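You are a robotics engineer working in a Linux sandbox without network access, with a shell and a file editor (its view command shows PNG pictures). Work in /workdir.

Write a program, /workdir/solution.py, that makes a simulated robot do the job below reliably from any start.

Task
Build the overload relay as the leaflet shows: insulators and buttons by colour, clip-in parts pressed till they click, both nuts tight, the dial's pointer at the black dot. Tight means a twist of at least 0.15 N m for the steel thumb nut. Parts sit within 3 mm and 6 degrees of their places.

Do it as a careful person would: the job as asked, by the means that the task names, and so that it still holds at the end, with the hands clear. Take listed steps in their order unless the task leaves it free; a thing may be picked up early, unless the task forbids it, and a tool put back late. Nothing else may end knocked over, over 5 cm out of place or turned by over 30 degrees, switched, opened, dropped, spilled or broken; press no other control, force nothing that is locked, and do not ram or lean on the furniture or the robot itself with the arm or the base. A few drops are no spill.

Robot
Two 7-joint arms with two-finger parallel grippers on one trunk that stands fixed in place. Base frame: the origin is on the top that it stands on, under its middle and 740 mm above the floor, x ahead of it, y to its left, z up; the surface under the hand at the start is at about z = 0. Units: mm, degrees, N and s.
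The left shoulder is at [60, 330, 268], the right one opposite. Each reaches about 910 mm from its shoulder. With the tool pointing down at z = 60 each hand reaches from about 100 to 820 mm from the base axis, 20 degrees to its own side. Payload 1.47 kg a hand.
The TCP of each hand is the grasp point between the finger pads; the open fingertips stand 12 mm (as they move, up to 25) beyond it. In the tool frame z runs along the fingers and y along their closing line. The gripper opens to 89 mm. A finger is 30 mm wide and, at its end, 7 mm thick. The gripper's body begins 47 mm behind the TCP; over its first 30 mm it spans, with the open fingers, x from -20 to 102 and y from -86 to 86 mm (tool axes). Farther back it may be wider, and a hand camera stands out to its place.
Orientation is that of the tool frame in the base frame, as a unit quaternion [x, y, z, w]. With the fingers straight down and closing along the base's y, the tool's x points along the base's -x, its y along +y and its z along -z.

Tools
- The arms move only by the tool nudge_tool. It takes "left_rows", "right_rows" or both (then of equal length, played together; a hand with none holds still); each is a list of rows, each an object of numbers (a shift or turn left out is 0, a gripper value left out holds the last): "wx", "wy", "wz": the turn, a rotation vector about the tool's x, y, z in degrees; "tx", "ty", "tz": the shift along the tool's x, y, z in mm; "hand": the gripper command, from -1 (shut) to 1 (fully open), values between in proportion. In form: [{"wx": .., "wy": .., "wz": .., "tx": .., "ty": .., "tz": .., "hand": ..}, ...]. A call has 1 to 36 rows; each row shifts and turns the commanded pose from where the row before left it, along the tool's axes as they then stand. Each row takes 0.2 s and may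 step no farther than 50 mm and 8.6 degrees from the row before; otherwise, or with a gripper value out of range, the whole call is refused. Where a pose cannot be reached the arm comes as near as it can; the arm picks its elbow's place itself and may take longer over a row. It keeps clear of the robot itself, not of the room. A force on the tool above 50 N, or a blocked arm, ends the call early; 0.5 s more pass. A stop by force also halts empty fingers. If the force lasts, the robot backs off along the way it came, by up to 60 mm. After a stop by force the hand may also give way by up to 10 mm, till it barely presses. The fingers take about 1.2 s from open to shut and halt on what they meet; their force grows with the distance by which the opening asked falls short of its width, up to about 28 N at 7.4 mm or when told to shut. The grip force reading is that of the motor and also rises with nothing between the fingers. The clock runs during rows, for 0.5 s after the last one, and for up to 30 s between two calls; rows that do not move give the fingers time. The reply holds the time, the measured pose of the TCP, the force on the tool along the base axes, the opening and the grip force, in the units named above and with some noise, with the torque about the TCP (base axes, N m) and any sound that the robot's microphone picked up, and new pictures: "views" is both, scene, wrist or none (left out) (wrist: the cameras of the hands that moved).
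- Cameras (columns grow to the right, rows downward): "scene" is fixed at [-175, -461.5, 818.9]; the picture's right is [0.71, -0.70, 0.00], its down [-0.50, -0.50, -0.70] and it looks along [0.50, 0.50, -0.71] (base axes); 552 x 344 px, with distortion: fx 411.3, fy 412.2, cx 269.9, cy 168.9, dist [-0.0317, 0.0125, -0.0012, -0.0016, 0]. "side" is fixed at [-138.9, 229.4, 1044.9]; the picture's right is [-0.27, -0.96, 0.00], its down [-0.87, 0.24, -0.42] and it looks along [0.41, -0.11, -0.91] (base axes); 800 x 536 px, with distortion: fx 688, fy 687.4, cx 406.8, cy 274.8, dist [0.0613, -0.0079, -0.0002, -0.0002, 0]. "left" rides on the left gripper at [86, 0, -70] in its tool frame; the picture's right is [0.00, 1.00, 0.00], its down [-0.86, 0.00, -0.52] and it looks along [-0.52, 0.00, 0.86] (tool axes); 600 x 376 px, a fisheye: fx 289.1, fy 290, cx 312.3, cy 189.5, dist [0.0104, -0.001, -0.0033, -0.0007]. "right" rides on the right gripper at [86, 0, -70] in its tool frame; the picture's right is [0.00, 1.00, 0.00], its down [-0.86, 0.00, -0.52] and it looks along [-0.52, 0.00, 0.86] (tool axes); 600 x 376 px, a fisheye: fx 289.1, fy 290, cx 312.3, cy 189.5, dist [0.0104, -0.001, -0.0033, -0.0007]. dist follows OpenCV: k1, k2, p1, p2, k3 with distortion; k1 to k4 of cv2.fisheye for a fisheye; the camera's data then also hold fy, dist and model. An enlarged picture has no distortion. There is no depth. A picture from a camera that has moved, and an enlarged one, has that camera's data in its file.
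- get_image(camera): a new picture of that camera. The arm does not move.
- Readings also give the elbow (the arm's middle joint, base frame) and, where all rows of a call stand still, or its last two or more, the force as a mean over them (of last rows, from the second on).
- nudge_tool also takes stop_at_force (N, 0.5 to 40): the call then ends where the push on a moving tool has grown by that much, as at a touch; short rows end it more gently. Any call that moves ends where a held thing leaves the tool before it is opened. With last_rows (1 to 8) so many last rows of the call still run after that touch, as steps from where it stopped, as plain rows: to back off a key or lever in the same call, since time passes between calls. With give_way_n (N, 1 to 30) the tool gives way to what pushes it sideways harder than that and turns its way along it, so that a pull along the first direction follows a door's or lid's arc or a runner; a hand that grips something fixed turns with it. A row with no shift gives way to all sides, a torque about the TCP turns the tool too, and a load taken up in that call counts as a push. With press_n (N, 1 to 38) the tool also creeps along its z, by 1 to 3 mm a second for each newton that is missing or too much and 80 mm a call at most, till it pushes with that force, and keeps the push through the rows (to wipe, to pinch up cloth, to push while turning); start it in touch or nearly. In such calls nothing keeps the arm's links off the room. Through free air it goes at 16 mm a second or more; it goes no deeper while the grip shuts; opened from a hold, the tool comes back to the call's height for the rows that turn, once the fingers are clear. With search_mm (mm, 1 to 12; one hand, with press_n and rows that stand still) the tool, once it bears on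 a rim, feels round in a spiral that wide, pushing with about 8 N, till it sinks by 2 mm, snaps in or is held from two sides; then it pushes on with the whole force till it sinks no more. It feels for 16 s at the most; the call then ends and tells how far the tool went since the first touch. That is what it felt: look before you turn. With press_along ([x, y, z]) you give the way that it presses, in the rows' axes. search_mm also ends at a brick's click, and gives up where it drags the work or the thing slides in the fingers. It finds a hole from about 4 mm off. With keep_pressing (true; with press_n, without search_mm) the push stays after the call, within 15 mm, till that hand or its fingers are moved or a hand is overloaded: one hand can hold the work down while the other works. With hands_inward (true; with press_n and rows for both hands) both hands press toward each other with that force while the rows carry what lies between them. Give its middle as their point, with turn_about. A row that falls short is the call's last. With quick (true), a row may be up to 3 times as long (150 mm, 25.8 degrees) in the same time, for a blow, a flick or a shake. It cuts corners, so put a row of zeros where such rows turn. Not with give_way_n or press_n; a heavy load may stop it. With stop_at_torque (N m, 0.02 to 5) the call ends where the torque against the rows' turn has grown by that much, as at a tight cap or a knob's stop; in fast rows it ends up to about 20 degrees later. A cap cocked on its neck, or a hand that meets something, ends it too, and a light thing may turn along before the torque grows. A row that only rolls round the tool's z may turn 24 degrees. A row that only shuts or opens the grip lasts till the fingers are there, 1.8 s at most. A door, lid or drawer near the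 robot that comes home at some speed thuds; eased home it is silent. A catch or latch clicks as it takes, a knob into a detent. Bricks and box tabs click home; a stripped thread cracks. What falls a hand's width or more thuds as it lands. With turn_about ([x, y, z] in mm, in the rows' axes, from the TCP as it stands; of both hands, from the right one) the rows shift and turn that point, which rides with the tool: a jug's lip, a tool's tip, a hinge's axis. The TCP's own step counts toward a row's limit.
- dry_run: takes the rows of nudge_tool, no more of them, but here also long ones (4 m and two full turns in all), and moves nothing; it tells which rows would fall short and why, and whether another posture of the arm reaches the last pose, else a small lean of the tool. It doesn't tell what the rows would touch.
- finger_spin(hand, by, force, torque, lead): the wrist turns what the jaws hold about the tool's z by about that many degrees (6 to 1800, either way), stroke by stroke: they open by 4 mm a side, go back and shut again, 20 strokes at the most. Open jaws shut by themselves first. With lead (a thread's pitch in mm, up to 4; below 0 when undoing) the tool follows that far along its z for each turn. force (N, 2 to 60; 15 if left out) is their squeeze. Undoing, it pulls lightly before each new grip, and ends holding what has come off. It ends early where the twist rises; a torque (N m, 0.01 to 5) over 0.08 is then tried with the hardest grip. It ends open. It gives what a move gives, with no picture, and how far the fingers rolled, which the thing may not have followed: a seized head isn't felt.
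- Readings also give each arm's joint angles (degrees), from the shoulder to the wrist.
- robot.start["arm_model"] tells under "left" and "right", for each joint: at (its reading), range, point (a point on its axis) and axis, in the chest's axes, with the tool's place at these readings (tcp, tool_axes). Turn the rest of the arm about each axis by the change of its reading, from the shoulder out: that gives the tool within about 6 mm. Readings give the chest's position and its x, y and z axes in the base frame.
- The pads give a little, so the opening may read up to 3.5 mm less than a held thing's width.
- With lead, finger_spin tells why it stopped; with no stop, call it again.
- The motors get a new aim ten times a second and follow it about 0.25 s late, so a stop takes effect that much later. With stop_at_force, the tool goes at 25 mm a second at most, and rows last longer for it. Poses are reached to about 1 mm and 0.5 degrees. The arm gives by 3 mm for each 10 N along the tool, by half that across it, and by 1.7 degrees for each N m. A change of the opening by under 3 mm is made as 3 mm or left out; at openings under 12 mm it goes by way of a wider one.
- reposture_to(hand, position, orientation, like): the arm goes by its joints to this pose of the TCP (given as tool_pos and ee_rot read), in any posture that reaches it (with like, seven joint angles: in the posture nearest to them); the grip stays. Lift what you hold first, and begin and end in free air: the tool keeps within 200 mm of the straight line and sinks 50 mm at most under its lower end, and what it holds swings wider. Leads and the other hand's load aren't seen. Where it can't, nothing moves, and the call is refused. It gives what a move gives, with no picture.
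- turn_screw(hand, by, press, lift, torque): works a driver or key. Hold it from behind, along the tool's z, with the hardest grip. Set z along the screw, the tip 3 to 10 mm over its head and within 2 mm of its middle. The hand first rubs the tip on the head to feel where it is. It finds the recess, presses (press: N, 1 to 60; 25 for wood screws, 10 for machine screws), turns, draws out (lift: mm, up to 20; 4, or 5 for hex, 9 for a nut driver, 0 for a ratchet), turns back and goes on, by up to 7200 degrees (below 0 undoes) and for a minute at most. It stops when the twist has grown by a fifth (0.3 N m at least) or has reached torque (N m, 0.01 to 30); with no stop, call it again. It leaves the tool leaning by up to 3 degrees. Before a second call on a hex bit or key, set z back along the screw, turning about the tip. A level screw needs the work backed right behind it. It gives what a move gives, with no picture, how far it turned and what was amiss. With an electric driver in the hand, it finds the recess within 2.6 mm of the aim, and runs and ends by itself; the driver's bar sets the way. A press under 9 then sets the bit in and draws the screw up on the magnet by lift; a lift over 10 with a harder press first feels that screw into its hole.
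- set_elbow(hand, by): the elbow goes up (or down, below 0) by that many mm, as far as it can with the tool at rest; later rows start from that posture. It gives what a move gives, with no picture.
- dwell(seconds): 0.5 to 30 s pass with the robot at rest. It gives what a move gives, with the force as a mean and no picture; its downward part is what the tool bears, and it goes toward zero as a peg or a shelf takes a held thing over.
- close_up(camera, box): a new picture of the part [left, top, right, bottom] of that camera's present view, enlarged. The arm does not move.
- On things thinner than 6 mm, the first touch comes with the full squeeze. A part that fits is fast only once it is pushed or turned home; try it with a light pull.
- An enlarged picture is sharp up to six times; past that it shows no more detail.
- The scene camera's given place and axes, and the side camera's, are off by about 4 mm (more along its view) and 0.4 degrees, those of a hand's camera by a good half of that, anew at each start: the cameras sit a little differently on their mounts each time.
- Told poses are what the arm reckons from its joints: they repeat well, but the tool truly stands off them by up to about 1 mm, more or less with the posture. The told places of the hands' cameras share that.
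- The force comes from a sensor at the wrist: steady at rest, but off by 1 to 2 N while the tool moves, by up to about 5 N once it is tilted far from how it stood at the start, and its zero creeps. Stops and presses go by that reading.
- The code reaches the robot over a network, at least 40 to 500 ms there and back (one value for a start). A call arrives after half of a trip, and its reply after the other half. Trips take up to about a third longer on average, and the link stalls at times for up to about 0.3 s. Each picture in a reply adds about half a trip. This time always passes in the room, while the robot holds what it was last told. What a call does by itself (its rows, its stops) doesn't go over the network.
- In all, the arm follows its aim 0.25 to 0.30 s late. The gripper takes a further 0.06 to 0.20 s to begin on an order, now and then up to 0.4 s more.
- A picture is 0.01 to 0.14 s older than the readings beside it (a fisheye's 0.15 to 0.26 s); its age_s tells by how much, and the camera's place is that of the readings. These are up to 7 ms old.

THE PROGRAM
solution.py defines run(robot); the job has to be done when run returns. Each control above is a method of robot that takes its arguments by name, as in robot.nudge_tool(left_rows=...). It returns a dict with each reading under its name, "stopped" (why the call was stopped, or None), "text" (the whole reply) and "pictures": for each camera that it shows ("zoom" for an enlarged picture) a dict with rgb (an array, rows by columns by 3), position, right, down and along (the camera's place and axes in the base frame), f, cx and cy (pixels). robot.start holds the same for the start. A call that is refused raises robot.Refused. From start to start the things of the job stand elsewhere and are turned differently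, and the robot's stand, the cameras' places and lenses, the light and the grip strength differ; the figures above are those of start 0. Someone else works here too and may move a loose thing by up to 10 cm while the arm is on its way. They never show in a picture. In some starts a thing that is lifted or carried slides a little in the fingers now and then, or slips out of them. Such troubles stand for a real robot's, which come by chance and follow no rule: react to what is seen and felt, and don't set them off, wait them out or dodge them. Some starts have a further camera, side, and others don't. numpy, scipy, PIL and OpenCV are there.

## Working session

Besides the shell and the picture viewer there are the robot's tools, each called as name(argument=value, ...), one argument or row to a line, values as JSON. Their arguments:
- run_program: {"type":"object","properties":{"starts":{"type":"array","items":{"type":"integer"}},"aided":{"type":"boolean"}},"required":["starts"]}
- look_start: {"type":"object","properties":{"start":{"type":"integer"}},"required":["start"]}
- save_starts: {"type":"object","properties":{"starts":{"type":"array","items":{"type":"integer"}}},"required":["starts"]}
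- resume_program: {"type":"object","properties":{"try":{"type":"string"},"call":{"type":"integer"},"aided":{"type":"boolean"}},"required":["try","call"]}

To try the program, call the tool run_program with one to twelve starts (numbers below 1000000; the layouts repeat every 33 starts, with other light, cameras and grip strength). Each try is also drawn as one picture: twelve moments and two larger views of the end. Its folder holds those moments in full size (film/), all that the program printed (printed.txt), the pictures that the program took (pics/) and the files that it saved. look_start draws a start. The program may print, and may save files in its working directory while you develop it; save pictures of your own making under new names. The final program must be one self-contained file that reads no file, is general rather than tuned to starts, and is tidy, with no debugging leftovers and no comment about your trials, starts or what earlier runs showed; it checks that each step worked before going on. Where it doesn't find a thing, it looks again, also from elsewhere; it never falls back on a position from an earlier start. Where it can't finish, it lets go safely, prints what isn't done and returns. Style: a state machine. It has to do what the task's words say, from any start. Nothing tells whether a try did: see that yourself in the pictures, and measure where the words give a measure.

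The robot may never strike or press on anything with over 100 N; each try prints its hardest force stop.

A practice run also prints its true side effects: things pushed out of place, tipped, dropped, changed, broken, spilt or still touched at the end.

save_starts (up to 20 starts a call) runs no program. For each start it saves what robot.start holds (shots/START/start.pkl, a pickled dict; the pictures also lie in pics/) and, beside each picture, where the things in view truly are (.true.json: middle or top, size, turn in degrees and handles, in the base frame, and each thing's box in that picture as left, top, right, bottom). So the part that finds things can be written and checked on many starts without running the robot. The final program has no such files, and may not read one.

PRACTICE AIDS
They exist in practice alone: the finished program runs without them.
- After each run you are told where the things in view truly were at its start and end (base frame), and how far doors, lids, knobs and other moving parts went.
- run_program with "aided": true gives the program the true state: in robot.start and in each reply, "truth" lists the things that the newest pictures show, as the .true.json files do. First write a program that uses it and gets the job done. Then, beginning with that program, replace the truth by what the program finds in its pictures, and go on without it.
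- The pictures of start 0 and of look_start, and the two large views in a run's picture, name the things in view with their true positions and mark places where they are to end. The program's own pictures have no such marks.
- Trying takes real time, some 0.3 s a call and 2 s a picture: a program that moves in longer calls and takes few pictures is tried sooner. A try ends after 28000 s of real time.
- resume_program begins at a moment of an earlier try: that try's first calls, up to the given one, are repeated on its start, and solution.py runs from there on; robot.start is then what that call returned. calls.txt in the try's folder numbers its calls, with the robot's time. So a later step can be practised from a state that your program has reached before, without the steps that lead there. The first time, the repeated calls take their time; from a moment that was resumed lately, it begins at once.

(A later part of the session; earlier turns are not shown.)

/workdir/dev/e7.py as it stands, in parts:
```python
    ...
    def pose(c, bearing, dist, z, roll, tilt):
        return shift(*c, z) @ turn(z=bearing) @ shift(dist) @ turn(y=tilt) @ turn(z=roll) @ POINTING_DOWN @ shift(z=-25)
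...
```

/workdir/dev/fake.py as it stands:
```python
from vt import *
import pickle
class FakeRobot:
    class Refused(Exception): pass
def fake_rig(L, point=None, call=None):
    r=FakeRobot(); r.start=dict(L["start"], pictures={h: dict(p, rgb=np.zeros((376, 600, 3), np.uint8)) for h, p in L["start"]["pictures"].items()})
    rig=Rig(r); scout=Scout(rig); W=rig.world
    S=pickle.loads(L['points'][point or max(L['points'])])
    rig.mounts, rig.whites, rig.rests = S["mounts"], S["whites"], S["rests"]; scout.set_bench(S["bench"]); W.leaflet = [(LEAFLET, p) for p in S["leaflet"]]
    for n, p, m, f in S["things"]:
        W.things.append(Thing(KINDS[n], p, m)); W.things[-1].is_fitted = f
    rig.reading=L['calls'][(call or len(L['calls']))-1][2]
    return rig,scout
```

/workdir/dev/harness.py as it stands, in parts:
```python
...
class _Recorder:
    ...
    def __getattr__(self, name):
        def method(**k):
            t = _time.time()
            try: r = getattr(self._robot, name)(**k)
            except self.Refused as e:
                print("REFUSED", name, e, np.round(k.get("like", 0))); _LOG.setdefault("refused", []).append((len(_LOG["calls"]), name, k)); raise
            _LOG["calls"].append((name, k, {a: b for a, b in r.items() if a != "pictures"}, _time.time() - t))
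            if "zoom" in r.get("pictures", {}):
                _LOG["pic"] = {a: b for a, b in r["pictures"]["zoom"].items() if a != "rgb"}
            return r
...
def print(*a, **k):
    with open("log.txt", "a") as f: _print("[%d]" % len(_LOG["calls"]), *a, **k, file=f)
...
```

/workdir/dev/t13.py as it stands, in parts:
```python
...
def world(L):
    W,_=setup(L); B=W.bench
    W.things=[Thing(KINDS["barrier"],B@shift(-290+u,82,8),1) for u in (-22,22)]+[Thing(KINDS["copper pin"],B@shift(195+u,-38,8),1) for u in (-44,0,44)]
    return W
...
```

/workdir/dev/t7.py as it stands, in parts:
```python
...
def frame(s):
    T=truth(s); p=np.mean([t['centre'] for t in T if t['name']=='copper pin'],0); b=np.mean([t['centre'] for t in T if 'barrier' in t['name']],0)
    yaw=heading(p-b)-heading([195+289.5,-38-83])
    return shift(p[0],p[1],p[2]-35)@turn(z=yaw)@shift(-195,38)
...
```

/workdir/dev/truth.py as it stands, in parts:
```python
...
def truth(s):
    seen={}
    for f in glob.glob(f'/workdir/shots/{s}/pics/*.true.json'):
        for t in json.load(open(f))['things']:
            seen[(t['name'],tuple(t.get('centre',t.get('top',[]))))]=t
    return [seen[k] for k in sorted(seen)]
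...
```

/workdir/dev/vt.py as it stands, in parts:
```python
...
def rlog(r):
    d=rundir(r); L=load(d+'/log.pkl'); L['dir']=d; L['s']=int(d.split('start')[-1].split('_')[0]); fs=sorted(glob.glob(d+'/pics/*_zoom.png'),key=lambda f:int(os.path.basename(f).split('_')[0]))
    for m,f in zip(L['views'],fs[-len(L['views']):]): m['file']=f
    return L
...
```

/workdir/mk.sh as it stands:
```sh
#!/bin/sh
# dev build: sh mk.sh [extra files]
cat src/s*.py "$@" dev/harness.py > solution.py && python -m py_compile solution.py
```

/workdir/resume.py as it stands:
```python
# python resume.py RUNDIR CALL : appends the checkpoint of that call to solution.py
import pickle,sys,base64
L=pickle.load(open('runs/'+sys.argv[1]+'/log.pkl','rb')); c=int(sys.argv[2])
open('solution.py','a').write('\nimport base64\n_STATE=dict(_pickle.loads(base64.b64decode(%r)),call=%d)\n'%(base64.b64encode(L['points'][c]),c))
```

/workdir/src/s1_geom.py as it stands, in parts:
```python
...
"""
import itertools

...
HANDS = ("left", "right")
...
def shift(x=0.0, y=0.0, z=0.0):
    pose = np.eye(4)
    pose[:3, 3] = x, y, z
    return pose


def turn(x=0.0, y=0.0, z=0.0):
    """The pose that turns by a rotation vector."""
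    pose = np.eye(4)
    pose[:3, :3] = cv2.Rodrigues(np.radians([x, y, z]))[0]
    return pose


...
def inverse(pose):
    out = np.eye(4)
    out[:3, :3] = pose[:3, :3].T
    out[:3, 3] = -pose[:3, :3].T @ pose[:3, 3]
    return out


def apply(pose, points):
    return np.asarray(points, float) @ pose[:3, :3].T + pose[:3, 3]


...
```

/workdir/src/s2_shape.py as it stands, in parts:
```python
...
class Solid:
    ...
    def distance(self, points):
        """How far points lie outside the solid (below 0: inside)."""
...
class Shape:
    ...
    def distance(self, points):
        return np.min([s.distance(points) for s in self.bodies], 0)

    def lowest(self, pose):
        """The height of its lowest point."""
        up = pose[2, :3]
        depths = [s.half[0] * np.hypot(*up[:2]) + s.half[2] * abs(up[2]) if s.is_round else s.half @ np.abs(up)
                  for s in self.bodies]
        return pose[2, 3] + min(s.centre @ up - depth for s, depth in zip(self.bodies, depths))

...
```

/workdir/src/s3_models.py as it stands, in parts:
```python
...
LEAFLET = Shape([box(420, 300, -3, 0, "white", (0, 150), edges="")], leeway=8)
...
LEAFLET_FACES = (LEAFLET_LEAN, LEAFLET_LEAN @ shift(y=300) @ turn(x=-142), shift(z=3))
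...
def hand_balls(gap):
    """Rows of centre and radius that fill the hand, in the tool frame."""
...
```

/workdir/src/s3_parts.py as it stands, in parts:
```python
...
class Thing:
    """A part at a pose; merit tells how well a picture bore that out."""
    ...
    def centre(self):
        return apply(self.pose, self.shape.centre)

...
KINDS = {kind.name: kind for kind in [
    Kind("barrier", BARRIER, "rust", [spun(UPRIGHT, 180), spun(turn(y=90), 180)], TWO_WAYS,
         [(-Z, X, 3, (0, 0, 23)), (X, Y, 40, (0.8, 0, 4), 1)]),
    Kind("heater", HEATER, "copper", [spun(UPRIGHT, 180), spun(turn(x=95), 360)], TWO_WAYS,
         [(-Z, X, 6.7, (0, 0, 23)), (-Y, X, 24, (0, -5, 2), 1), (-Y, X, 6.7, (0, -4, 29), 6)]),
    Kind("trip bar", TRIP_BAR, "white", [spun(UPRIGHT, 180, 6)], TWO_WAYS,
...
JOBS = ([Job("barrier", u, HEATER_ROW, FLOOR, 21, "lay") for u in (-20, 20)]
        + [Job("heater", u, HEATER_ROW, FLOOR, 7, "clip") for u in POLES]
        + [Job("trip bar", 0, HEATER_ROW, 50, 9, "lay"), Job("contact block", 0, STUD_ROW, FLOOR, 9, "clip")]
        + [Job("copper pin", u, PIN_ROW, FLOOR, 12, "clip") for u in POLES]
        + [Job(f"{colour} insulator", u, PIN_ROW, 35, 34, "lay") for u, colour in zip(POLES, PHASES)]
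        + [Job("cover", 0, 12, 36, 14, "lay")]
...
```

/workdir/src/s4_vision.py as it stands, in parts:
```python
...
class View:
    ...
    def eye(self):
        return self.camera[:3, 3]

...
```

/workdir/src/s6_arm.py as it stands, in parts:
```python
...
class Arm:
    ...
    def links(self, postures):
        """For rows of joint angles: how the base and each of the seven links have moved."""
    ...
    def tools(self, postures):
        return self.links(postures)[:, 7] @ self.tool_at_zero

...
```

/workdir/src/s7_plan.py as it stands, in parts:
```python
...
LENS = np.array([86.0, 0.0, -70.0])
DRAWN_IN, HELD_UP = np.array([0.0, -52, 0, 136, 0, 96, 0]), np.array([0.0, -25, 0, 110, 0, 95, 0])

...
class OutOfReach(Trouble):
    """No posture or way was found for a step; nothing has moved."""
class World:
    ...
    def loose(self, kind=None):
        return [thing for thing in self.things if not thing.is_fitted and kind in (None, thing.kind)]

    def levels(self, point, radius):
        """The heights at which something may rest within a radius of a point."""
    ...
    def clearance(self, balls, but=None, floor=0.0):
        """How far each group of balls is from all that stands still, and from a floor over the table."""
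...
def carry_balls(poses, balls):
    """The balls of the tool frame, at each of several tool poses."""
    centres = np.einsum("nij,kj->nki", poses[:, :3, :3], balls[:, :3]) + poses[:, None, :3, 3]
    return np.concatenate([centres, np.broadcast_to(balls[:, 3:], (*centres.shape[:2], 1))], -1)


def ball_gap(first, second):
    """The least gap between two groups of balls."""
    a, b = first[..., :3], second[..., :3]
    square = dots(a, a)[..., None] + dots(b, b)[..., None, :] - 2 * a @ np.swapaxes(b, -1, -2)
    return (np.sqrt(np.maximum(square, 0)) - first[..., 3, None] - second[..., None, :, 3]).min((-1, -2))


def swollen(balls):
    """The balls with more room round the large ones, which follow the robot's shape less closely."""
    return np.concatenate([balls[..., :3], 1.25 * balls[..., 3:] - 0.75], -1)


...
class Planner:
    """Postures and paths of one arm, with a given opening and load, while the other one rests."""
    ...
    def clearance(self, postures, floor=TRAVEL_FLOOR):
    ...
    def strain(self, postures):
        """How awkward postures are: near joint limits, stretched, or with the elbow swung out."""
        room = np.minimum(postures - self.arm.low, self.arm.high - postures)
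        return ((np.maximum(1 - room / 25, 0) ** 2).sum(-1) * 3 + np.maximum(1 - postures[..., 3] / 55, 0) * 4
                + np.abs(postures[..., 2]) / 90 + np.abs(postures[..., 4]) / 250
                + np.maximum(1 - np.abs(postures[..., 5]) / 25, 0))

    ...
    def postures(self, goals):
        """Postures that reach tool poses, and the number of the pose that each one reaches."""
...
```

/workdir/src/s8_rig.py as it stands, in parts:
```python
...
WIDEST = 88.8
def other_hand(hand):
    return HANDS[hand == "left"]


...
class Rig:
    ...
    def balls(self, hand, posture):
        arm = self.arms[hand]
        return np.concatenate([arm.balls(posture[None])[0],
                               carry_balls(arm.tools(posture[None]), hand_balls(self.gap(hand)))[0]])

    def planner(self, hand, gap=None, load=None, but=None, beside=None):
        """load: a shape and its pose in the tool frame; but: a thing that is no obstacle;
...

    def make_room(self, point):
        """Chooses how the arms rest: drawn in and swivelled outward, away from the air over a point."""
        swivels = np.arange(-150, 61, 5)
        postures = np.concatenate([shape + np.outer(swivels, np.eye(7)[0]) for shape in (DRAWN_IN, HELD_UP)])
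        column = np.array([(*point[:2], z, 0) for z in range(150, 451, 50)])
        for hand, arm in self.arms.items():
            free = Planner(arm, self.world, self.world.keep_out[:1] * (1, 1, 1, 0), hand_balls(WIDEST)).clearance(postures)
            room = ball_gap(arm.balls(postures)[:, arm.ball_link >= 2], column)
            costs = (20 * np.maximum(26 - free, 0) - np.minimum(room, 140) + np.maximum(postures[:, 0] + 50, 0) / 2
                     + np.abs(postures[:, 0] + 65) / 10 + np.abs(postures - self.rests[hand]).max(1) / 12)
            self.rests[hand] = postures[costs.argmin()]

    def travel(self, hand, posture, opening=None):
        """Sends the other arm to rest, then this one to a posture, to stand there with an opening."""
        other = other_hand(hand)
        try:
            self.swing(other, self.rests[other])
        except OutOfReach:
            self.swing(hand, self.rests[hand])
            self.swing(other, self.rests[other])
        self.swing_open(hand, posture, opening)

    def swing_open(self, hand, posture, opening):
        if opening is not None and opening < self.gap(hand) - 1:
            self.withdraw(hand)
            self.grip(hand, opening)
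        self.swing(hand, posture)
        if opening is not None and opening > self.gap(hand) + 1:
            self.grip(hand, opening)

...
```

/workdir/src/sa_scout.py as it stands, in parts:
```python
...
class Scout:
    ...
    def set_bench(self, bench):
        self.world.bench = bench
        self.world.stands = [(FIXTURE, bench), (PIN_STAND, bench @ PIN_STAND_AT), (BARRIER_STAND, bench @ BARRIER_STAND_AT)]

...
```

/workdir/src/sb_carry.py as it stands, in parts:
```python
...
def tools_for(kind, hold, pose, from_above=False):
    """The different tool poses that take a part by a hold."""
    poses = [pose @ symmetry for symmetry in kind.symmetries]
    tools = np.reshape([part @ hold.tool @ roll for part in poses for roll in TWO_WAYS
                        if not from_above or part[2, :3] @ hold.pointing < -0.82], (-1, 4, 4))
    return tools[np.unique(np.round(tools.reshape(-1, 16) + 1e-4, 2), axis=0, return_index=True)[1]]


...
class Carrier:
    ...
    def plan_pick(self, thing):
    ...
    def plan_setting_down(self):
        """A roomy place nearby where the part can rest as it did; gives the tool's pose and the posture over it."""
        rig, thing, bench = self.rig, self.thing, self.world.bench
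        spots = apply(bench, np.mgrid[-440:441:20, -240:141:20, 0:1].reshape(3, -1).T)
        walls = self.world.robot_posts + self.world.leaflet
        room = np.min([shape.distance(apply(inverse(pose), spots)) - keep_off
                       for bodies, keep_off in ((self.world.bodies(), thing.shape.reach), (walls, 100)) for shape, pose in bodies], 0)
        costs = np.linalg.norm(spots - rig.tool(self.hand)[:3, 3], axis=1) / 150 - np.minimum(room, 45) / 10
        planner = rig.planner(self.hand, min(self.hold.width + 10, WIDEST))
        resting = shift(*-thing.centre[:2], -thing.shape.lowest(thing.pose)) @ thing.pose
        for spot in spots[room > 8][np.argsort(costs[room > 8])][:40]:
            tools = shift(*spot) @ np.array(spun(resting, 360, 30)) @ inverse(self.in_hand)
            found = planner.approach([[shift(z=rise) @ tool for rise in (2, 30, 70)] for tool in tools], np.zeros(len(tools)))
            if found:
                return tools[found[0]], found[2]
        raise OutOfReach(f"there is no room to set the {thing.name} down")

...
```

```bash
cd /workdir && grep -v "aim 1\|^ \|^$" runs/021_start1/log.txt | cut -c1-430 | head -150
```

```text
[586] CHECKPOINT 11
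[586] pick yellow insulator left 12.8 0.0 26.8 [ 79.  43.   0.  59.  -0.  77. 123.]
[592]   seen [0.99 0.94 1.   1.   1.  ] [1.98 0.28]
[596]   seen [0.98 0.91 1.   1.   1.  ] [0.2  1.79]
[598]   gap 12.7 12.8
[601]   in hand 0.94 [ 0.36 -0.01  1.33] [ 0.1  0.9 -0. ]
[601] Traceback (most recent call last):
<run_path>.OutOfReach: there is no room for the arm
During handling of the above exception, another exception occurred:
Traceback (most recent call last):
<run_path>.OutOfReach: no free way for the arm
[601] real 19 s, cpu 4 s, calls 601, pictures 3
```

```bash
cd /workdir && python - <<'EOF'
s=open('src/s8_rig.py').read()
a=s.index('    def travel(self'); b=s.index('    def swing_open(self')
s=s[:a]+'''    def travel(self, hand, posture, opening=None):
        """Sends an arm to a posture, to stand there with an opening, and the other arm to rest."""
        other = other_hand(hand)
        going, resting = (hand, posture, opening), (other, self.rests[other], None)
        for order in ((resting, going), (going, resting), ((hand, self.rests[hand], None), resting, going)):
            with contextlib.suppress(OutOfReach):
                for move in order:
                    self.swing_open(*move)
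                return
        raise OutOfReach(f"there is no free way for the {hand} arm")

'''+s[b:]
s=s.replace("np.maximum(postures[:, 0] + 50, 0) / 2","np.maximum(postures[:, 0] + 40, 0)")
open('src/s8_rig.py','w').write(s)
s=open('src/s1_geom.py').read().replace("import itertools","import contextlib\nimport enum\nimport itertools"); open('src/s1_geom.py','w').write(s)
EOF
sh mk.sh dev/e6.py && python resume.py 020_start1 585
```

```text
(no output)
```

resume_program(
  try="020_start1",
  call=585,
  aided=true,
)

```text
start 1: the program ran to its end; ended at 11355 s after 7591 calls; force stops 0; side effects: ol sleeve1 is still touched; picture: runs/022_start1/film.png
truly, at the start (base frame, mm): red insulator middle [120.0, -226.0, 5.0], turned 72.0 degrees; yellow insulator middle [194.0, -323.0, 5.0], turned -121.0 degrees; blue insulator middle [121.0, -154.0, 5.0], turned -161.0 degrees; red phase barrier middle [379.0, 242.0, 18.0], turned -88.0 degrees; red phase barrier middle [380.0, 198.0, 18.0], turned -88.0 degrees; white trip bar middle [435.0, 89.0, -3.0], turned -56.0 degrees; grey relay cover middle [485.0, -419.0, 13.0], turned -115.0 degrees; bimetal heater middle [166.0, 66.0, 2.0], turned 113.0 degrees; copper pin middle [275.0, -225.0, 28.0], turned -88.0 degrees; bimetal heater middle [410.0, -140.0, 2.0], turned -77.0 degrees; copper pin middle [277.0, -269.0, 28.0], turned -88.0 degrees; bimetal heater middle [121.0, -109.0, 2.0], turned -56.0 degrees; copper pin middle [278.0, -313.0, 28.0], turned -88.0 degrees; grey contact block middle [501.0, 297.0, 5.0], turned 28.0 degrees; steel thumb nut middle [191.0, -475.0, 0.0], turned -131.0 degrees; steel thumb nut middle [365.0, -354.0, 0.0], turned -53.0 degrees
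truly, at the end (base frame, mm): red insulator middle [263.0, -33.0, 41.0], turned 90.0 degrees; yellow insulator middle [258.0, -396.0, 6.0], turned -125.0 degrees; blue insulator middle [121.0, -154.0, 5.0], turned -161.0 degrees; red phase barrier middle [301.0, -53.0, 25.0], turned 92.0 degrees; red phase barrier middle [302.0, -93.0, 25.0], turned 92.0 degrees; white trip bar middle [301.0, -71.0, 48.0], turned -88.0 degrees; grey relay cover middle [485.0, -419.0, 13.0], turned -115.0 degrees; bimetal heater middle [301.0, -72.0, 31.0], turned 92.0 degrees; copper pin middle [263.0, -34.0, 36.0], turned 107.0 degrees; bimetal heater middle [300.0, -32.0, 31.0], turned 92.0 degrees; copper pin middle [265.0, -74.0, 36.0], turned 107.0 degrees; bimetal heater middle [303.0, -112.0, 31.0], turned -88.0 degrees; copper pin middle [266.0, -114.0, 36.0], turned 16.0 degrees; grey contact block middle [342.0, -73.0, 38.0], turned -88.0 degrees; steel thumb nut middle [191.0, -475.0, 0.0], turned -131.0 degrees; steel thumb nut middle [365.0, -354.0, 0.0], turned -53.0 degrees
^^^^
  File "solution.py", line 1101, in touch
    return self.move(hand, goal, 3.0, stop_at_force=force)
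           ~~~~~~~~~^^^^^^^^^^^^^^^^^^^^^^^^^^^^^^^^^^^^^^
  File "solution.py", line 1093, in move
    raise Trouble(f"the {hand} hand fell short")
<run_path>.Trouble: the left hand fell short
```

```bash
cd /workdir && grep -v "aim 1\|^ \|^$" runs/022_start1/log.txt | cut -c1-430 | head -150
```

```text
[586] CHECKPOINT 11
[586] pick yellow insulator left 12.8 3.0 26.8 [73. 51. -0. 61. 12. 71. 69.]
[591]   seen [0.98 0.85 1.   1.   1.  ] [2.27 0.64]
[594]   seen [1.   0.76 1.   1.   1.  ] [0.49 2.27]
[596]   gap 12.7 12.8
[599]   in hand 0.84 [-0.38 -0.22  0.86] [-0.1  1.1  0. ]
[600] REFUSED reposture_to it found no way there; nothing moved [  75.   54.    2.   54.   -7.   59. -158.]
[600] REFUSED reposture_to it found no way there; nothing moved [  75.   54.    2.   54.   -6.   60. -144.]
[600] REFUSED reposture_to it found no way there; nothing moved [  74.   54.    2.   55.   -4.   61. -130.]
[600] REFUSED reposture_to it found no way there; nothing moved [  74.   53.    2.   55.   -3.   62. -115.]
[600] REFUSED reposture_to it found no way there; nothing moved [  74.   53.    2.   55.   -2.   63. -101.]
[600] REFUSED reposture_to it found no way there; nothing moved [ 74.  53.   1.  56.  -1.  64. -87.]
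[605]   in hand 0.8 [-0.75  0.15  0.41] [-0.1  0.1  0. ]
[607]   set down [ 259. -395.   -5.] -2.3754333145720565
[609] pick yellow insulator left 12.8 3.0 26.8 [ 73.  52.  -0.  63.   4.  53. -16.]
[614]   seen [1.   0.95 1.   1.   1.  ] [0.55 0.5 ]
[617]   seen [0.98 0.92 1.   1.   1.  ] [0.22 0.42]
[619]   gap 12.7 12.8
[622]   in hand 0.91 [-0.1   0.48  0.64] [ 0.  -0.2  0. ]
[625]   in hand 0.91 [-0.09 -0.14  0.12] [-0.   0.1 -0. ]
[627]   set down [ 259. -395.   -5.] -1.301577004679821
[629] pick yellow insulator left 12.8 3.0 26.8 [ 73.  54.  -0.  59.   3.  56. -16.]
[633]   seen [1.   0.95 1.   1.   1.  ] [0.48 0.33]
[636]   seen [0.98 0.92 1.   1.   1.  ] [0.13 0.22]
[638]   gap 12.7 12.8
[641]   in hand 0.93 [-0.46 -0.16  0.92] [ 0.1 -0.1  0. ]
[644]   in hand 0.91 [-0.    0.02  0.23] [0.  0.1 0. ]
[646]   set down [ 259. -395.   -5.] -1.3507647400334974
[648] pick yellow insulator left 12.8 3.0 26.8 [ 74.  54.  -0.  60.   4.  56. -16.]
[652]   seen [1.   0.94 1.   1.   1.  ] [0.54 0.41]
[655]   seen [0.98 0.92 1.   1.   1.  ] [0.09 0.36]
[657]   gap 12.7 12.8
[660]   in hand 0.9 [-1.03  0.21  0.96] [ 0.7 -0.3  0.1]
[663]   in hand 0.92 [-0.14  0.31  0.1 ] [0.  0.1 0. ]
[665]   set down [ 259. -395.   -5.] -0.9854294397302752
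[667] pick yellow insulator left 12.8 3.0 26.8 [ 72.  56.  -0.  56.   7.  59. -34.]
[672]   seen [1.   0.95 1.   1.   1.  ] [0.96 0.16]
[675]   seen [0.98 0.91 1.   1.   1.  ] [0.22 0.3 ]
[677]   gap 12.3 12.8
[680]   in hand 0.87 [-0.53  0.97  1.13] [0.  0.3 0. ]
[683]   in hand 0.87 [-0.43  0.03  0.52] [0. 0. 0.]
[685]   set down [ 259. -395.   -5.] -1.2986844326198792
[687] pick yellow insulator left 12.8 3.0 26.8 [ 72.  56.  -0.  56.   7.  59. -34.]
[691]   seen [1.   0.95 1.   1.   1.  ] [0.7 0.3]
[694]   seen [0.96 0.91 1.   1.   1.  ] [0.36 0.28]
[696]   gap 12.3 12.8
[699]   in hand 0.87 [-0.41  0.14  0.66] [0.1 0.4 0. ]
[702]   in hand 0.87 [-0.28  0.05  0.15] [0.  0.1 0. ]
[704]   set down [ 259. -395.   -5.] -1.2512055012143577
[706] pick yellow insulator left 12.8 3.0 26.8 [ 73.  55.  -0.  56.   7.  58. -33.]
[711]   seen [1.   0.95 1.   1.   1.  ] [0.32 0.33]
[714]   seen [0.97 0.91 1.   1.   1.  ] [0.34 0.29]
[716]   gap 12.3 12.8
[719]   in hand 0.86 [-0.53 -0.22  0.67] [-0.9 -0.1 -0.2]
[722]   in hand 0.87 [-0.32  0.02  0.  ] [-0.1  0.  -0. ]
[724]   set down [ 259. -395.   -5.] -1.127555497936818
[726] pick yellow insulator left 12.8 3.0 26.8 [ 74.  54.  -0.  59.   3.  56. -15.]
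[730]   seen [1.   0.95 1.   1.   1.  ] [0.93 0.28]
[733]   seen [0.98 0.92 1.   1.   1.  ] [0.21 0.41]
[735]   gap 12.7 12.8
[738]   in hand 0.9 [-0.06 -0.62  0.68] [ 0.1 -0.   0. ]
[741]   in hand 0.91 [-0.6   0.17  0.15] [0.  0.1 0. ]
[743]   set down [ 259. -395.   -5.] -1.2623886630751073
[745] pick yellow insulator left 12.8 3.0 26.8 [ 74.  54.  -0.  60.   4.  56. -15.]
[749]   seen [1.   0.95 1.   1.   1.  ] [0.49 0.41]
[752]   seen [0.97 0.92 1.   1.   1.  ] [0.29 0.45]
[754]   gap 12.7 12.8
[757]   in hand 0.91 [-0.34  0.29  0.4 ] [-0.  0. -0.]
[760]   in hand 0.91 [-0.13 -0.19  0.3 ] [0. 0. 0.]
[762]   set down [ 259. -395.   -5.] -1.581948788011232
[764] pick yellow insulator left 12.8 3.0 26.8 [ 74.  54.  -0.  60.   3.  55. -16.]
[768]   seen [1.   0.95 1.   1.   1.  ] [0.23 0.25]
[771]   seen [0.98 0.92 1.   1.   1.  ] [0.16 0.33]
[773]   gap 12.7 12.8
[776]   in hand 0.92 [-1.    0.19  0.4 ] [ 0.2 -0.   0. ]
[779]   in hand 0.91 [0.16 0.01 0.05] [0.1 0.1 0. ]
[781]   set down [ 259. -395.   -5.] -0.8619888006726839
[783] pick yellow insulator left 12.8 3.0 26.8 [ 74.  53.  -0.  61.   4.  55. -16.]
[787]   seen [1.   0.95 1.   1.   1.  ] [0.54 0.25]
[790]   seen [0.98 0.92 1.   1.   1.  ] [0.55 0.33]
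[792]   gap 12.7 12.8
[795]   in hand 0.92 [-0.79  0.07  0.76] [-0.  -0.1 -0. ]
[798]   in hand 0.93 [0.12 0.1  0.23] [0.  0.1 0. ]
[800]   set down [ 259. -395.   -5.] -1.125385362603481
[802] pick yellow insulator left 12.8 3.0 26.8 [ 74.  53.  -0.  61.   3.  55. -16.]
[806]   seen [1.   0.95 1.   1.   1.  ] [0.39 0.18]
[809]   seen [0.98 0.92 1.   1.   1.  ] [0.11 0.27]
[811]   gap 12.7 12.8
[814]   in hand 0.92 [-0.23  0.14  0.84] [-0.1 -0.2 -0. ]
[817]   in hand 0.85 [-0.19 -0.04  0.26] [0.  0.2 0. ]
[819]   set down [ 259. -395.   -5.] -1.2428111250503733
[821] pick yellow insulator left 12.8 3.0 26.8 [ 74.  54.  -0.  59.   3.  56. -15.]
[825]   seen [1.   0.94 1.   1.   1.  ] [0.21 0.47]
[828]   seen [0.98 0.91 1.   1.   1.  ] [0.71 0.34]
[830]   gap 12.7 12.8
[833]   in hand 0.91 [-0.96  0.45  0.65] [-0.1  0.  -0. ]
[836]   in hand 0.86 [-0.31  0.06  0.11] [-0.   0.3 -0. ]
[838]   set down [ 259. -395.   -5.] -1.201945221173439
[840] pick yellow insulator left 12.8 3.0 26.8 [ 74.  53.  -0.  61.   3.  55. -15.]
[844]   seen [1.   0.94 1.   1.   1.  ] [0.61 0.3 ]
[847]   seen [0.98 0.91 1.   1.   1.  ] [0.37 0.24]
[849]   gap 12.7 12.8
[852]   in hand 0.95 [0.89 0.73 0.75] [-0.1  0.  -0. ]
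[855]   in hand 0.91 [ 0.05  0.   -0.08] [-0.   0.1 -0. ]
[857]   set down [ 259. -395.   -5.] -1.0201942914548852
[859] pick yellow insulator left 12.8 3.0 26.8 [ 73.  56.  -0.  55.   6.  59. -32.]
[864]   seen [1.   0.95 1.   1.   1.  ] [0.61 0.39]
[867]   seen [0.97 0.9  1.   1.   1.  ] [0.19 0.34]
[869]   gap 12.3 12.8
[872]   in hand 0.9 [-0.26 -0.34  0.81] [0.1 0.1 0. ]
[875]   in hand 0.86 [-0.08 -0.08  0.52] [0.  0.1 0. ]
[877]   set down [ 259. -395.   -5.] -1.5690315596193756
[879] pick yellow insulator left 12.8 3.0 26.8 [ 73.  56.  -0.  56.   6.  58. -32.]
[883]   seen [1.   0.95 1.   1.   1.  ] [0.84 0.19]
[886]   seen [0.97 0.91 1.   1.   1.  ] [0.1  0.49]
[888]   gap 12.3 12.8
[891]   in hand 0.86 [-0.28  0.2   0.77] [ 0.5 -0.1  0.1]
[894]   in hand 0.84 [-0.45  0.04  0.32] [0.  0.1 0. ]
[896]   set down [ 259. -395.   -5.] -1.2864273746439423
[898] pick yellow insulator left 12.8 3.0 26.8 [ 73.  55.  -0.  57.   6.  58. -31.]
[902]   seen [1.   0.95 1.   1.   1.  ] [0.46 0.31]
[905]   seen [0.98 0.91 1.   1.   1.  ] [0.31 0.65]
[907]   gap 12.3 12.8
[910]   in hand 0.81 [-0.68 -0.29  0.63] [-0.2 -0.  -0. ]
[913]   in hand 0.83 [0.14 0.09 0.35] [-0.1  0.1 -0. ]
[915]   set down [ 259. -395.   -5.] -1.4317919691551424
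[917] pick yellow insulator left 12.8 3.0 26.8 [ 73.  55.  -0.  57.   6.  58. -31.]
[921]   seen [1.   0.95 1.   1.   1.  ] [0.19 0.33]
[924]   seen [0.97 0.91 1.   1.   1.  ] [0.32 0.35]
[926]   gap 12.3 12.8
[929]   in hand 0.86 [-0.2   0.67  0.98] [-0.4 -0.2 -0.1]
[932]   in hand 0.84 [-0.48 -0.27  0.61] [-0.   0.1 -0. ]
[934]   set down [ 259. -395.   -5.] -1.3223637891052817
[936] pick yellow insulator left 12.8 3.0 26.8 [ 72.  55.  -0.  57.   7.  58. -31.]
[940]   seen [1.   0.94 1.   1.   1.  ] [0.05 0.29]
[943]   seen [0.98 0.91 1.   1.   1.  ] [0.32 0.27]
[945]   gap 12.3 12.8
[948]   in hand 0.84 [-0.64  0.63  0.96] [ 0.2 -0.1  0. ]
[951]   in hand 0.85 [-0.14 -0.01  0.07] [-0.  0. -0.]
[953]   set down [ 259. -395.   -5.] -1.0849067522139677
[955] pick yellow insulator left 12.8 3.0 26.8 [ 73.  55.  -0.  57.   7.  58. -31.]
[960]   seen [1.   0.95 1.   1.   1.  ] [0.7  0.34]
[963]   seen [0.98 0.91 1.   1.   1.  ] [0.19 0.22]
[965]   gap 12.3 12.8
[968]   in hand 0.89 [-0.91  0.35  1.17] [ 0.4 -0.3  0.1]
[971]   in hand 0.87 [-0.28  0.14  0.47] [0.  0.1 0. ]
[973]   set down [ 259. -395.   -5.] -1.612456910044294
[975] pick yellow insulator left 12.8 3.0 26.8 [ 74.  54.  -0.  60.   3.  55. -14.]
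[979]   seen [1.   0.95 1.   1.   1.  ] [0.37 0.3 ]
[982]   seen [0.98 0.92 1.   1.   1.  ] [0.29 0.68]
```

```bash
cd /workdir && rm -rf runs/022_start1/pics && python - <<'EOF'
h=open('dev/harness.py').read()
h=h.replace("""            t = _time.time()
            try""","""            t = _time.time()
            self._n = self.__dict__.get("_n", 0) + 1
            if self._n > (700 if _STATE else 1900): raise SystemError("call cap")
            try""")
open('dev/harness.py','w').write(h)
s=open('src/s8_rig.py').read()
a=s.index('    def make_room'); b=s.index('    def travel(self')
s=s[:a]+'''    def make_room(self, point):
        """Chooses how each arm rests: swivelled outward, clear of the other arm reaching for a point."""
        swivels = np.arange(-170, 61, 5)
        postures = np.concatenate([shape + np.outer(swivels, np.eye(7)[0]) for shape in (DRAWN_IN, HELD_UP)])
        for hand, arm in self.arms.items():
            elbow = (0.7 * self.arms[other_hand(hand)].shoulder + 0.3 * point)[:2]
            reaching = np.concatenate([np.linspace((*point[:2], 120, 0), (*point[:2], 400, 0), 6),
                                       np.linspace((*point[:2], 300, 0), (*elbow, 480, 20), 10)])
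            free = Planner(arm, self.world, self.world.keep_out * (1, 1, 1, 0), hand_balls(WIDEST)).clearance(postures)
            room = ball_gap(arm.balls(postures)[:, arm.ball_link >= 2], reaching)
            costs = (20 * np.maximum(26 - free, 0) - 2 * np.minimum(room, 140) + 2 * np.maximum(postures[:, 0] + 40, 0)
                     + np.abs(postures[:, 0] + 65) / 10 + np.abs(postures - self.rests[hand]).max(1) / 12)
            self.rests[hand] = postures[costs.argmin()]

'''+s[b:]
open('src/s8_rig.py','w').write(s)
s=open('src/s7_plan.py').read().replace("np.array([0.0, -25, 0, 110, 0, 95, 0])","np.array([0.0, -12, 0, 105, 0, 87, 0])"); open('src/s7_plan.py','w').write(s)
s=open('src/sb_carry.py').read()
s=s.replace('''        walls = self.world.robot_posts + self.world.leaflet
        room = np.min([shape.distance(apply(inverse(pose), spots)) - keep_off
                       for bodies, keep_off in ((self.world.bodies(), thing.shape.reach), (walls, 100)) for shape, pose in bodies], 0)
''','''        keep_off = (self.world.bodies(), thing.shape.reach), (self.world.leaflet, 60), (self.world.robot_posts, 110)
        room = np.min([shape.distance(apply(inverse(pose), spots)) - least for bodies, least in keep_off for shape, pose in bodies]
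                      + [np.linalg.norm((spots - arm.shoulder)[:, :2], axis=1) - 240 for arm in rig.arms.values()], 0)
''')
open('src/sb_carry.py','w').write(s)
EOF
cd dev && cat > t21.py <<'EOF'
# offline planning feasibility over the layouts
from fake import *
from t7 import frame, truth
import sys,time
L=rlog('../runs/014_start1')
def layout(s):
    rig,scout=fake_rig(L,point=63,call=147); W=rig.world; B=frame(s); scout.set_bench(B); W.leaflet=[(LEAFLET,B@shift(0,185)@f) for f in LEAFLET_FACES]; W.things=[]
    for t in truth(s):
        k=next(k for n,k in KINDS.items() if n in t['name'])
        R=turn(z=t['yaw'])@turn(x=t['tilt']); W.things.append(Thing(k,shift(*t['centre'])@R@shift(*-k.shape.centre)))
        p=W.things[-1].pose; lv=W.levels(p[:3,3],40); low=k.shape.lowest(p); p[2,3]+=lv[np.abs(lv-low).argmin()]-low
    return rig,scout
if __name__=='__main__':
  for s in map(int,sys.argv[1:]):
    rig,scout=layout(s); W=rig.world; C=Carrier(rig,scout); t0=time.time(); out=[]
    for job in JOBS:
        opts=W.loose(job.kind)
        for t in opts:
            rig.make_room(t.centre)
            try: h,hold,tool,op,q=C.plan_pick(t)
            except OutOfReach:
                if t is opts[-1]: out.append('FAIL %s %s'%(t.name,t.centre.round())); W.things.remove(t)
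                continue
            if hold.cost>1 or op<hold.width+13: out.append('%s c%.0f r%.1f'%(t.name,hold.cost,(op-hold.width)/2))
            W.things.remove(t); break
    print(s,'%.0fs'%(time.time()-t0),out,flush=True)
EOF
python - <<'EOF'
from t21 import *
a,_=layout(1); b,_=fake_rig(L,point=63,call=147)
for t in a.world.things:
    if t.name in('heater','contact block','cover'):
        o=min(b.world.things,key=lambda o:np.linalg.norm(o.centre-t.centre)); print(t.name,t.pose[:3,2].round(2),o.pose[:3,2].round(2),t.pose[:3,0].round(2),o.pose[:3,0].round(2))
EOF
(python t21.py $(seq 0 2 32) > /tmp/e.txt &  python t21.py $(seq 1 2 32) > /tmp/o.txt; wait); sort -n /tmp/e.txt /tmp/o.txt
```

```text
heater [-0.83 -0.56 -0.09] [-0.84 -0.54 -0.08] [ 0.56 -0.83  0.  ] [ 0.54 -0.84 -0.01]
heater [ 0.92  0.39 -0.09] [ 0.91  0.4  -0.1 ] [-0.39  0.92  0.  ] [-0.4   0.92  0.01]
heater [-0.97 -0.22 -0.09] [-0.97 -0.23 -0.09] [ 0.22 -0.97  0.  ] [ 0.23 -0.97  0.01]
contact block [ 0.47 -0.88  0.  ] [ 0.46 -0.89 -0.  ] [0.88 0.47 0.  ] [ 0.89  0.46 -0.  ]
cover [0. 0. 1.] [-0.  0.  1.] [-0.42 -0.91  0.  ] [-0.42 -0.91  0.  ]
0 3s ['contact block c11 r7.0', 'thumb nut c3 r7.0']
1 3s ['red insulator c3 r7.0', 'yellow insulator c3 r7.0', 'thumb nut c3 r7.0']
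2 3s ['red insulator c3 r7.0', 'cover c3 r7.0']
3 8s ['heater c6 r7.0', 'FAIL heater [ 171. -283.    4.]', 'copper pin c3 r7.0', 'copper pin c3 r7.0', 'copper pin c3 r7.0', 'thumb nut c3 r7.0', 'thumb nut c3 r7.0']
4 5s ['heater c9 r7.0', 'heater c1 r2.0', 'trip bar c3 r7.0', 'copper pin c3 r7.0', 'yellow insulator c6 r7.0', 'blue insulator c3 r7.0', 'thumb nut c3 r7.0', 'thumb nut c3 r7.0']
5 2s ['contact block c4 r7.0']
6 4s ['heater c6 r3.5', 'FAIL contact block [457. 169.   5.]', 'yellow insulator c3 r7.0', 'blue insulator c4 r7.0', 'FAIL thumb nut [  52. -255.   -1.]']
7 3s ['FAIL heater [502. 210.   5.]', 'thumb nut c3 r7.0']
8 6s ['heater c4 r7.0', 'red insulator c3 r7.0', 'yellow insulator c3 r7.0', 'blue insulator c3 r7.0', 'thumb nut c9 r7.0']
9 4s ['heater c4 r7.0', 'blue insulator c8 r2.0']
10 4s ['trip bar c3 r7.0', 'contact block c10 r7.0', 'blue insulator c8 r7.0']
11 4s ['contact block c1 r3.5', 'copper pin c3 r7.0', 'thumb nut c3 r7.0']
12 3s ['contact block c8 r7.0', 'thumb nut c3 r7.0']
13 3s ['trip bar c4 r7.0']
14 3s ['FAIL heater [617. 348.   5.]', 'contact block c4 r7.0']
15 5s ['heater c4 r7.0', 'trip bar c3 r7.0', 'yellow insulator c3 r7.0', 'blue insulator c3 r7.0', 'thumb nut c9 r7.0', 'thumb nut c9 r7.0']
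16 3s ['red insulator c3 r7.0', 'yellow insulator c3 r7.0']
17 3s ['red insulator c3 r7.0', 'thumb nut c3 r7.0']
18 3s ['thumb nut c3 r7.0']
19 3s []
20 3s ['heater c7 r7.0', 'heater c4 r7.0', 'thumb nut c3 r7.0']
21 3s ['trip bar c8 r3.5', 'thumb nut c6 r7.0']
22 2s ['heater c1 r2.0']
23 3s ['heater c7 r7.0', 'trip bar c8 r3.5']
24 6s ['heater c6 r7.0', 'FAIL red insulator [ 191. -246.    2.]', 'blue insulator c3 r7.0', 'thumb nut c3 r7.0']
25 3s ['FAIL heater [534. 156.   6.]', 'contact block c4 r7.0', 'yellow insulator c3 r7.0', 'thumb nut c3 r7.0']
26 4s ['trip bar c6 r7.0', 'contact block c1 r3.5', 'thumb nut c6 r7.0']
27 3s ['heater c4 r7.0', 'blue insulator c3 r7.0']
28 4s ['blue insulator c3 r7.0', 'thumb nut c3 r7.0', 'thumb nut c3 r7.0']
29 4s ['thumb nut c3 r7.0', 'thumb nut c3 r7.0']
30 3s ['heater c4 r3.5', 'yellow insulator c4 r7.0', 'thumb nut c3 r7.0']
31 4s ['heater c1 r3.5', 'heater c4 r7.0', 'heater c4 r7.0', 'trip bar c7 r7.0', 'blue insulator c6 r7.0', 'thumb nut c3 r7.0', 'thumb nut c3 r7.0']
32 4s ['heater c4 r7.0', 'contact block c10 r7.0', 'yellow insulator c3 r7.0', 'cover c3 r7.0', 'thumb nut c3 r7.0', 'thumb nut c3 r7.0']
```

```bash
cd /workdir/dev && cat > t22.py <<'EOF'
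from t21 import *
def why(P,q):
    q=q[None]; links=P.arm.balls(q); hand=carry_balls(P.arm.tools(q),P.load); link=P.arm.ball_link; moving=np.concatenate([links[:,link>=2],hand],1)
    v=dict(hand=P.world.clearance(hand,P.but),arm=P.world.clearance(links[:,link>=2],P.but),other=ball_gap(swollen(moving),swollen(P.other)),keep=ball_gap(hand,P.world.keep_out),self=ball_gap(links[:,link>=5],links[:,link<=2])-28)
    k=min(v,key=lambda k:v[k][0]); return k,round(v[k][0])
for s in map(int,sys.argv[1:]):
    rig,scout=layout(s); W=rig.world; C=Carrier(rig,scout)
    for job in JOBS:
        for t in W.loose(job.kind)[:1]:
            rig.make_room(t.centre)
            try: c=C.plan_pick(t)[1].cost
            except OutOfReach: c=99
            if c>1:
                hold=[h for h in t.kind.holds if len(tools_for(t.kind,h,t.pose,True))][0]; T=tools_for(t.kind,hold,t.pose,True); o=[]
                for h in HANDS:
                    P=rig.planner(h,hold.width+7,but=t); ps,_=P.postures(T)
                    if len(ps): k=(np.minimum(P.clearance(ps,0),1)-P.strain(ps)/10).argmax(); o.append((why(P,ps[k]),round(P.strain(ps[k]),1).item(),ps[k][3].round().item()))
                    else: o.append(None)
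                print(s,t.name,c,t.centre[:2].round(),[round(np.linalg.norm((t.centre-a.shoulder)[:2])) for a in rig.arms.values()],o,[r[:2].tolist() for r in rig.rests.values()])
            W.things.remove(t)
EOF
python t22.py 0 1 2 3 5 6 7 8 10 14 24 29 32
```

```text
0 contact block 11.0 [ 39. 185.] [146, 515] [None, (('keep', -28), 0.0, 118.0)] [[-170.0, -52.0], [-65.0, -12.0]]
0 thumb nut 3.0 [ 211. -320.] [667, 152] [(('hand', 3), 0.0, 72.0), None] [[-65.0, -52.0], [-160.0, -12.0]]
1 red insulator 3.0 [ 120. -226.] [559, 120] [(('keep', -4), 0.0, 107.0), (('keep', -13), 4.1, 169.0)] [[-65.0, -12.0], [-170.0, -12.0]]
1 yellow insulator 3.0 [ 194. -323.] [667, 134] [(('hand', 9), 0.0, 72.0), (('keep', 5), 4.4, 166.0)] [[-65.0, -12.0], [-160.0, -12.0]]
1 thumb nut 3.0 [ 191. -475.] [816, 196] [None, None] [[-65.0, -12.0], [-40.0, -52.0]]
2 red insulator 3.0 [ 151. -250.] [587, 121] [(('keep', -2), 0.1, 99.0), (('keep', -7), 4.3, 169.0)] [[-65.0, -52.0], [-170.0, -12.0]]
2 cover 3.0 [ 179. -480.] [819, 192] [None, None] [[-65.0, -52.0], [-40.0, -52.0]]
3 heater 99 [ 171. -283.] [623, 121] [(('keep', -21), 0.0, 88.0), (('keep', -21), 3.5, 169.0)] [[-65.0, -52.0], [-140.0, -12.0]]
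3 heater 6.0 [379. -40.] [488, 431] [(('hand', -7), 0.2, 125.0), (('hand', -7), 0.0, 137.0)] [[-65.0, -52.0], [-65.0, -52.0]]
3 copper pin 3.0 [ 211. -315.] [662, 152] [(('hand', 11), 0.0, 74.0), (('hand', 11), 4.2, 163.0)] [[-65.0, -52.0], [-160.0, -12.0]]
3 copper pin 3.0 [ 214. -359.] [706, 157] [(('hand', 11), 0.3, 50.0), (('hand', 11), 4.9, 162.0)] [[-65.0, -52.0], [-170.0, -12.0]]
3 copper pin 3.0 [ 216. -403.] [749, 172] [None, None] [[-65.0, -52.0], [-170.0, -12.0]]
3 thumb nut 3.0 [ 161. -514.] [850, 210] [None, None] [[-65.0, -52.0], [-40.0, -52.0]]
3 thumb nut 3.0 [ 206. -473.] [816, 205] [None, None] [[-65.0, -52.0], [-40.0, -52.0]]
5 contact block 4.0 [414. 157.] [394, 602] [(('hand', -3), 0.0, 146.0), (('hand', -3), 0.0, 95.0)] [[-65.0, -52.0], [-65.0, -12.0]]
6 heater 6.0 [395. -53.] [509, 435] [(('hand', -5), 0.0, 120.0), (('hand', -5), 0.0, 136.0)] [[-65.0, -52.0], [-65.0, -52.0]]
6 contact block 99 [457. 169.] [428, 638] [(('hand', -12), 0.0, 137.0), (('hand', -12), 0.0, 84.0)] [[-65.0, -52.0], [-65.0, -52.0]]
6 yellow insulator 3.0 [  92. -224.] [555, 111] [(('keep', -11), 0.0, 108.0), (('keep', -27), 4.1, 171.0)] [[-65.0, -52.0], [-170.0, -52.0]]
6 blue insulator 4.0 [ 211. -274.] [623, 161] [(('hand', 2), 0.0, 90.0), (('hand', -1), 1.3, 156.0)] [[-65.0, -52.0], [-170.0, -12.0]]
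6 thumb nut 99 [  52. -255.] [585, 75] [(('other', -46), 0.3, 100.0), (('keep', -62), 4.8, 178.0)] [[-65.0, -52.0], [-170.0, -52.0]]
7 heater 99 [502. 210.] [458, 698] [(('hand', -6), 0.0, 131.0), (('hand', -6), 0.0, 57.0)] [[-65.0, -52.0], [-65.0, -52.0]]
7 thumb nut 3.0 [ 173. -326.] [666, 113] [(('other', -11), 0.0, 72.0), (('keep', -28), 4.4, 170.0)] [[-65.0, -52.0], [-160.0, -12.0]]
8 heater 4.0 [ 286. -326.] [694, 226] [(('hand', -7), 0.0, 60.0), (('hand', -7), 2.7, 178.0)] [[-65.0, -12.0], [-160.0, -12.0]]
8 red insulator 3.0 [ 166. -366.] [704, 112] [(('other', -23), 2.8, 52.0), (('keep', -22), 3.9, 171.0)] [[-65.0, -12.0], [-170.0, -12.0]]
8 yellow insulator 3.0 [ 114. -479.] [811, 159] [None, None] [[-65.0, -12.0], [-20.0, -52.0]]
8 blue insulator 3.0 [ 172. -314.] [654, 113] [(('keep', -9), 0.0, 77.0), (('keep', -21), 3.9, 170.0)] [[-65.0, -12.0], [-150.0, -12.0]]
8 thumb nut 9.0 [  34. -419.] [749, 93] [None, (('keep', -44), 4.3, 175.0)] [[-65.0, -12.0], [-135.0, -52.0]]
10 trip bar 3.0 [145. 235.] [127, 571] [(('keep', -3), 4.9, 168.0), (('keep', -3), 0.0, 104.0)] [[-170.0, -12.0], [-65.0, -52.0]]
10 contact block 10.0 [144. 459.] [154, 794] [None, None] [[-35.0, -52.0], [-65.0, -52.0]]
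10 blue insulator 8.0 [225.  44.] [330, 409] [(('hand', -4), 0.3, 154.0), (('hand', -4), 0.3, 141.0)] [[-65.0, -52.0], [-65.0, -52.0]]
14 heater 99 [617. 348.] [557, 878] [(('hand', -48), 1.8, 106.0), None] [[-65.0, -52.0], [-65.0, -52.0]]
14 contact block 4.0 [251. 405.] [205, 759] [None, None] [[-160.0, -12.0], [-65.0, -52.0]]
24 heater 6.0 [424. -25.] [508, 475] [(('hand', -3), 0.0, 120.0), (('hand', -3), 0.0, 127.0)] [[-65.0, -52.0], [-65.0, -52.0]]
24 red insulator 99 [ 191. -246.] [591, 156] [(('hand', -5), 0.0, 73.0), (('hand', -5), 1.5, 151.0)] [[-65.0, -52.0], [-170.0, -12.0]]
24 blue insulator 3.0 [ 169. -257.] [597, 131] [(('keep', 4), 0.0, 96.0), (('keep', 2), 4.1, 167.0)] [[-65.0, -52.0], [-170.0, -12.0]]
24 thumb nut 3.0 [ 162. -373.] [710, 111] [(('other', -76), 1.3, 47.0), (('keep', -28), 4.4, 171.0)] [[-65.0, -52.0], [-40.0, -52.0]]
29 thumb nut 3.0 [ 166. -301.] [640, 110] [(('keep', -13), 0.0, 82.0), (('keep', -28), 4.3, 171.0)] [[-65.0, -52.0], [-145.0, -12.0]]
29 thumb nut 3.0 [ 170. -441.] [779, 156] [None, None] [[-65.0, -52.0], [-40.0, -52.0]]
32 heater 4.0 [135. 233.] [123, 568] [(('self', -7), 3.3, 170.0), (('other', -3), 0.0, 104.0)] [[-170.0, -12.0], [-65.0, -52.0]]
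32 contact block 10.0 [172. 357.] [115, 696] [None, (('other', -24), 0.0, 55.0)] [[-170.0, -12.0], [-65.0, -52.0]]
32 yellow insulator 3.0 [ 170. -311.] [650, 112] [(('keep', -11), 0.0, 79.0), (('keep', -25), 4.1, 171.0)] [[-65.0, -52.0], [-150.0, -12.0]]
32 cover 3.0 [ 145. -499.] [833, 189] [None, None] [[-65.0, -52.0], [-30.0, -52.0]]
32 thumb nut 3.0 [ 125. -215.] [549, 132] [(('hand', 3), 0.0, 110.0), (('keep', -1), 5.7, 167.0)] [[-65.0, -52.0], [-170.0, -12.0]]
32 thumb nut 3.0 [ 239. -401.] [753, 193] [None, None] [[-65.0, -52.0], [-170.0, -12.0]]
```

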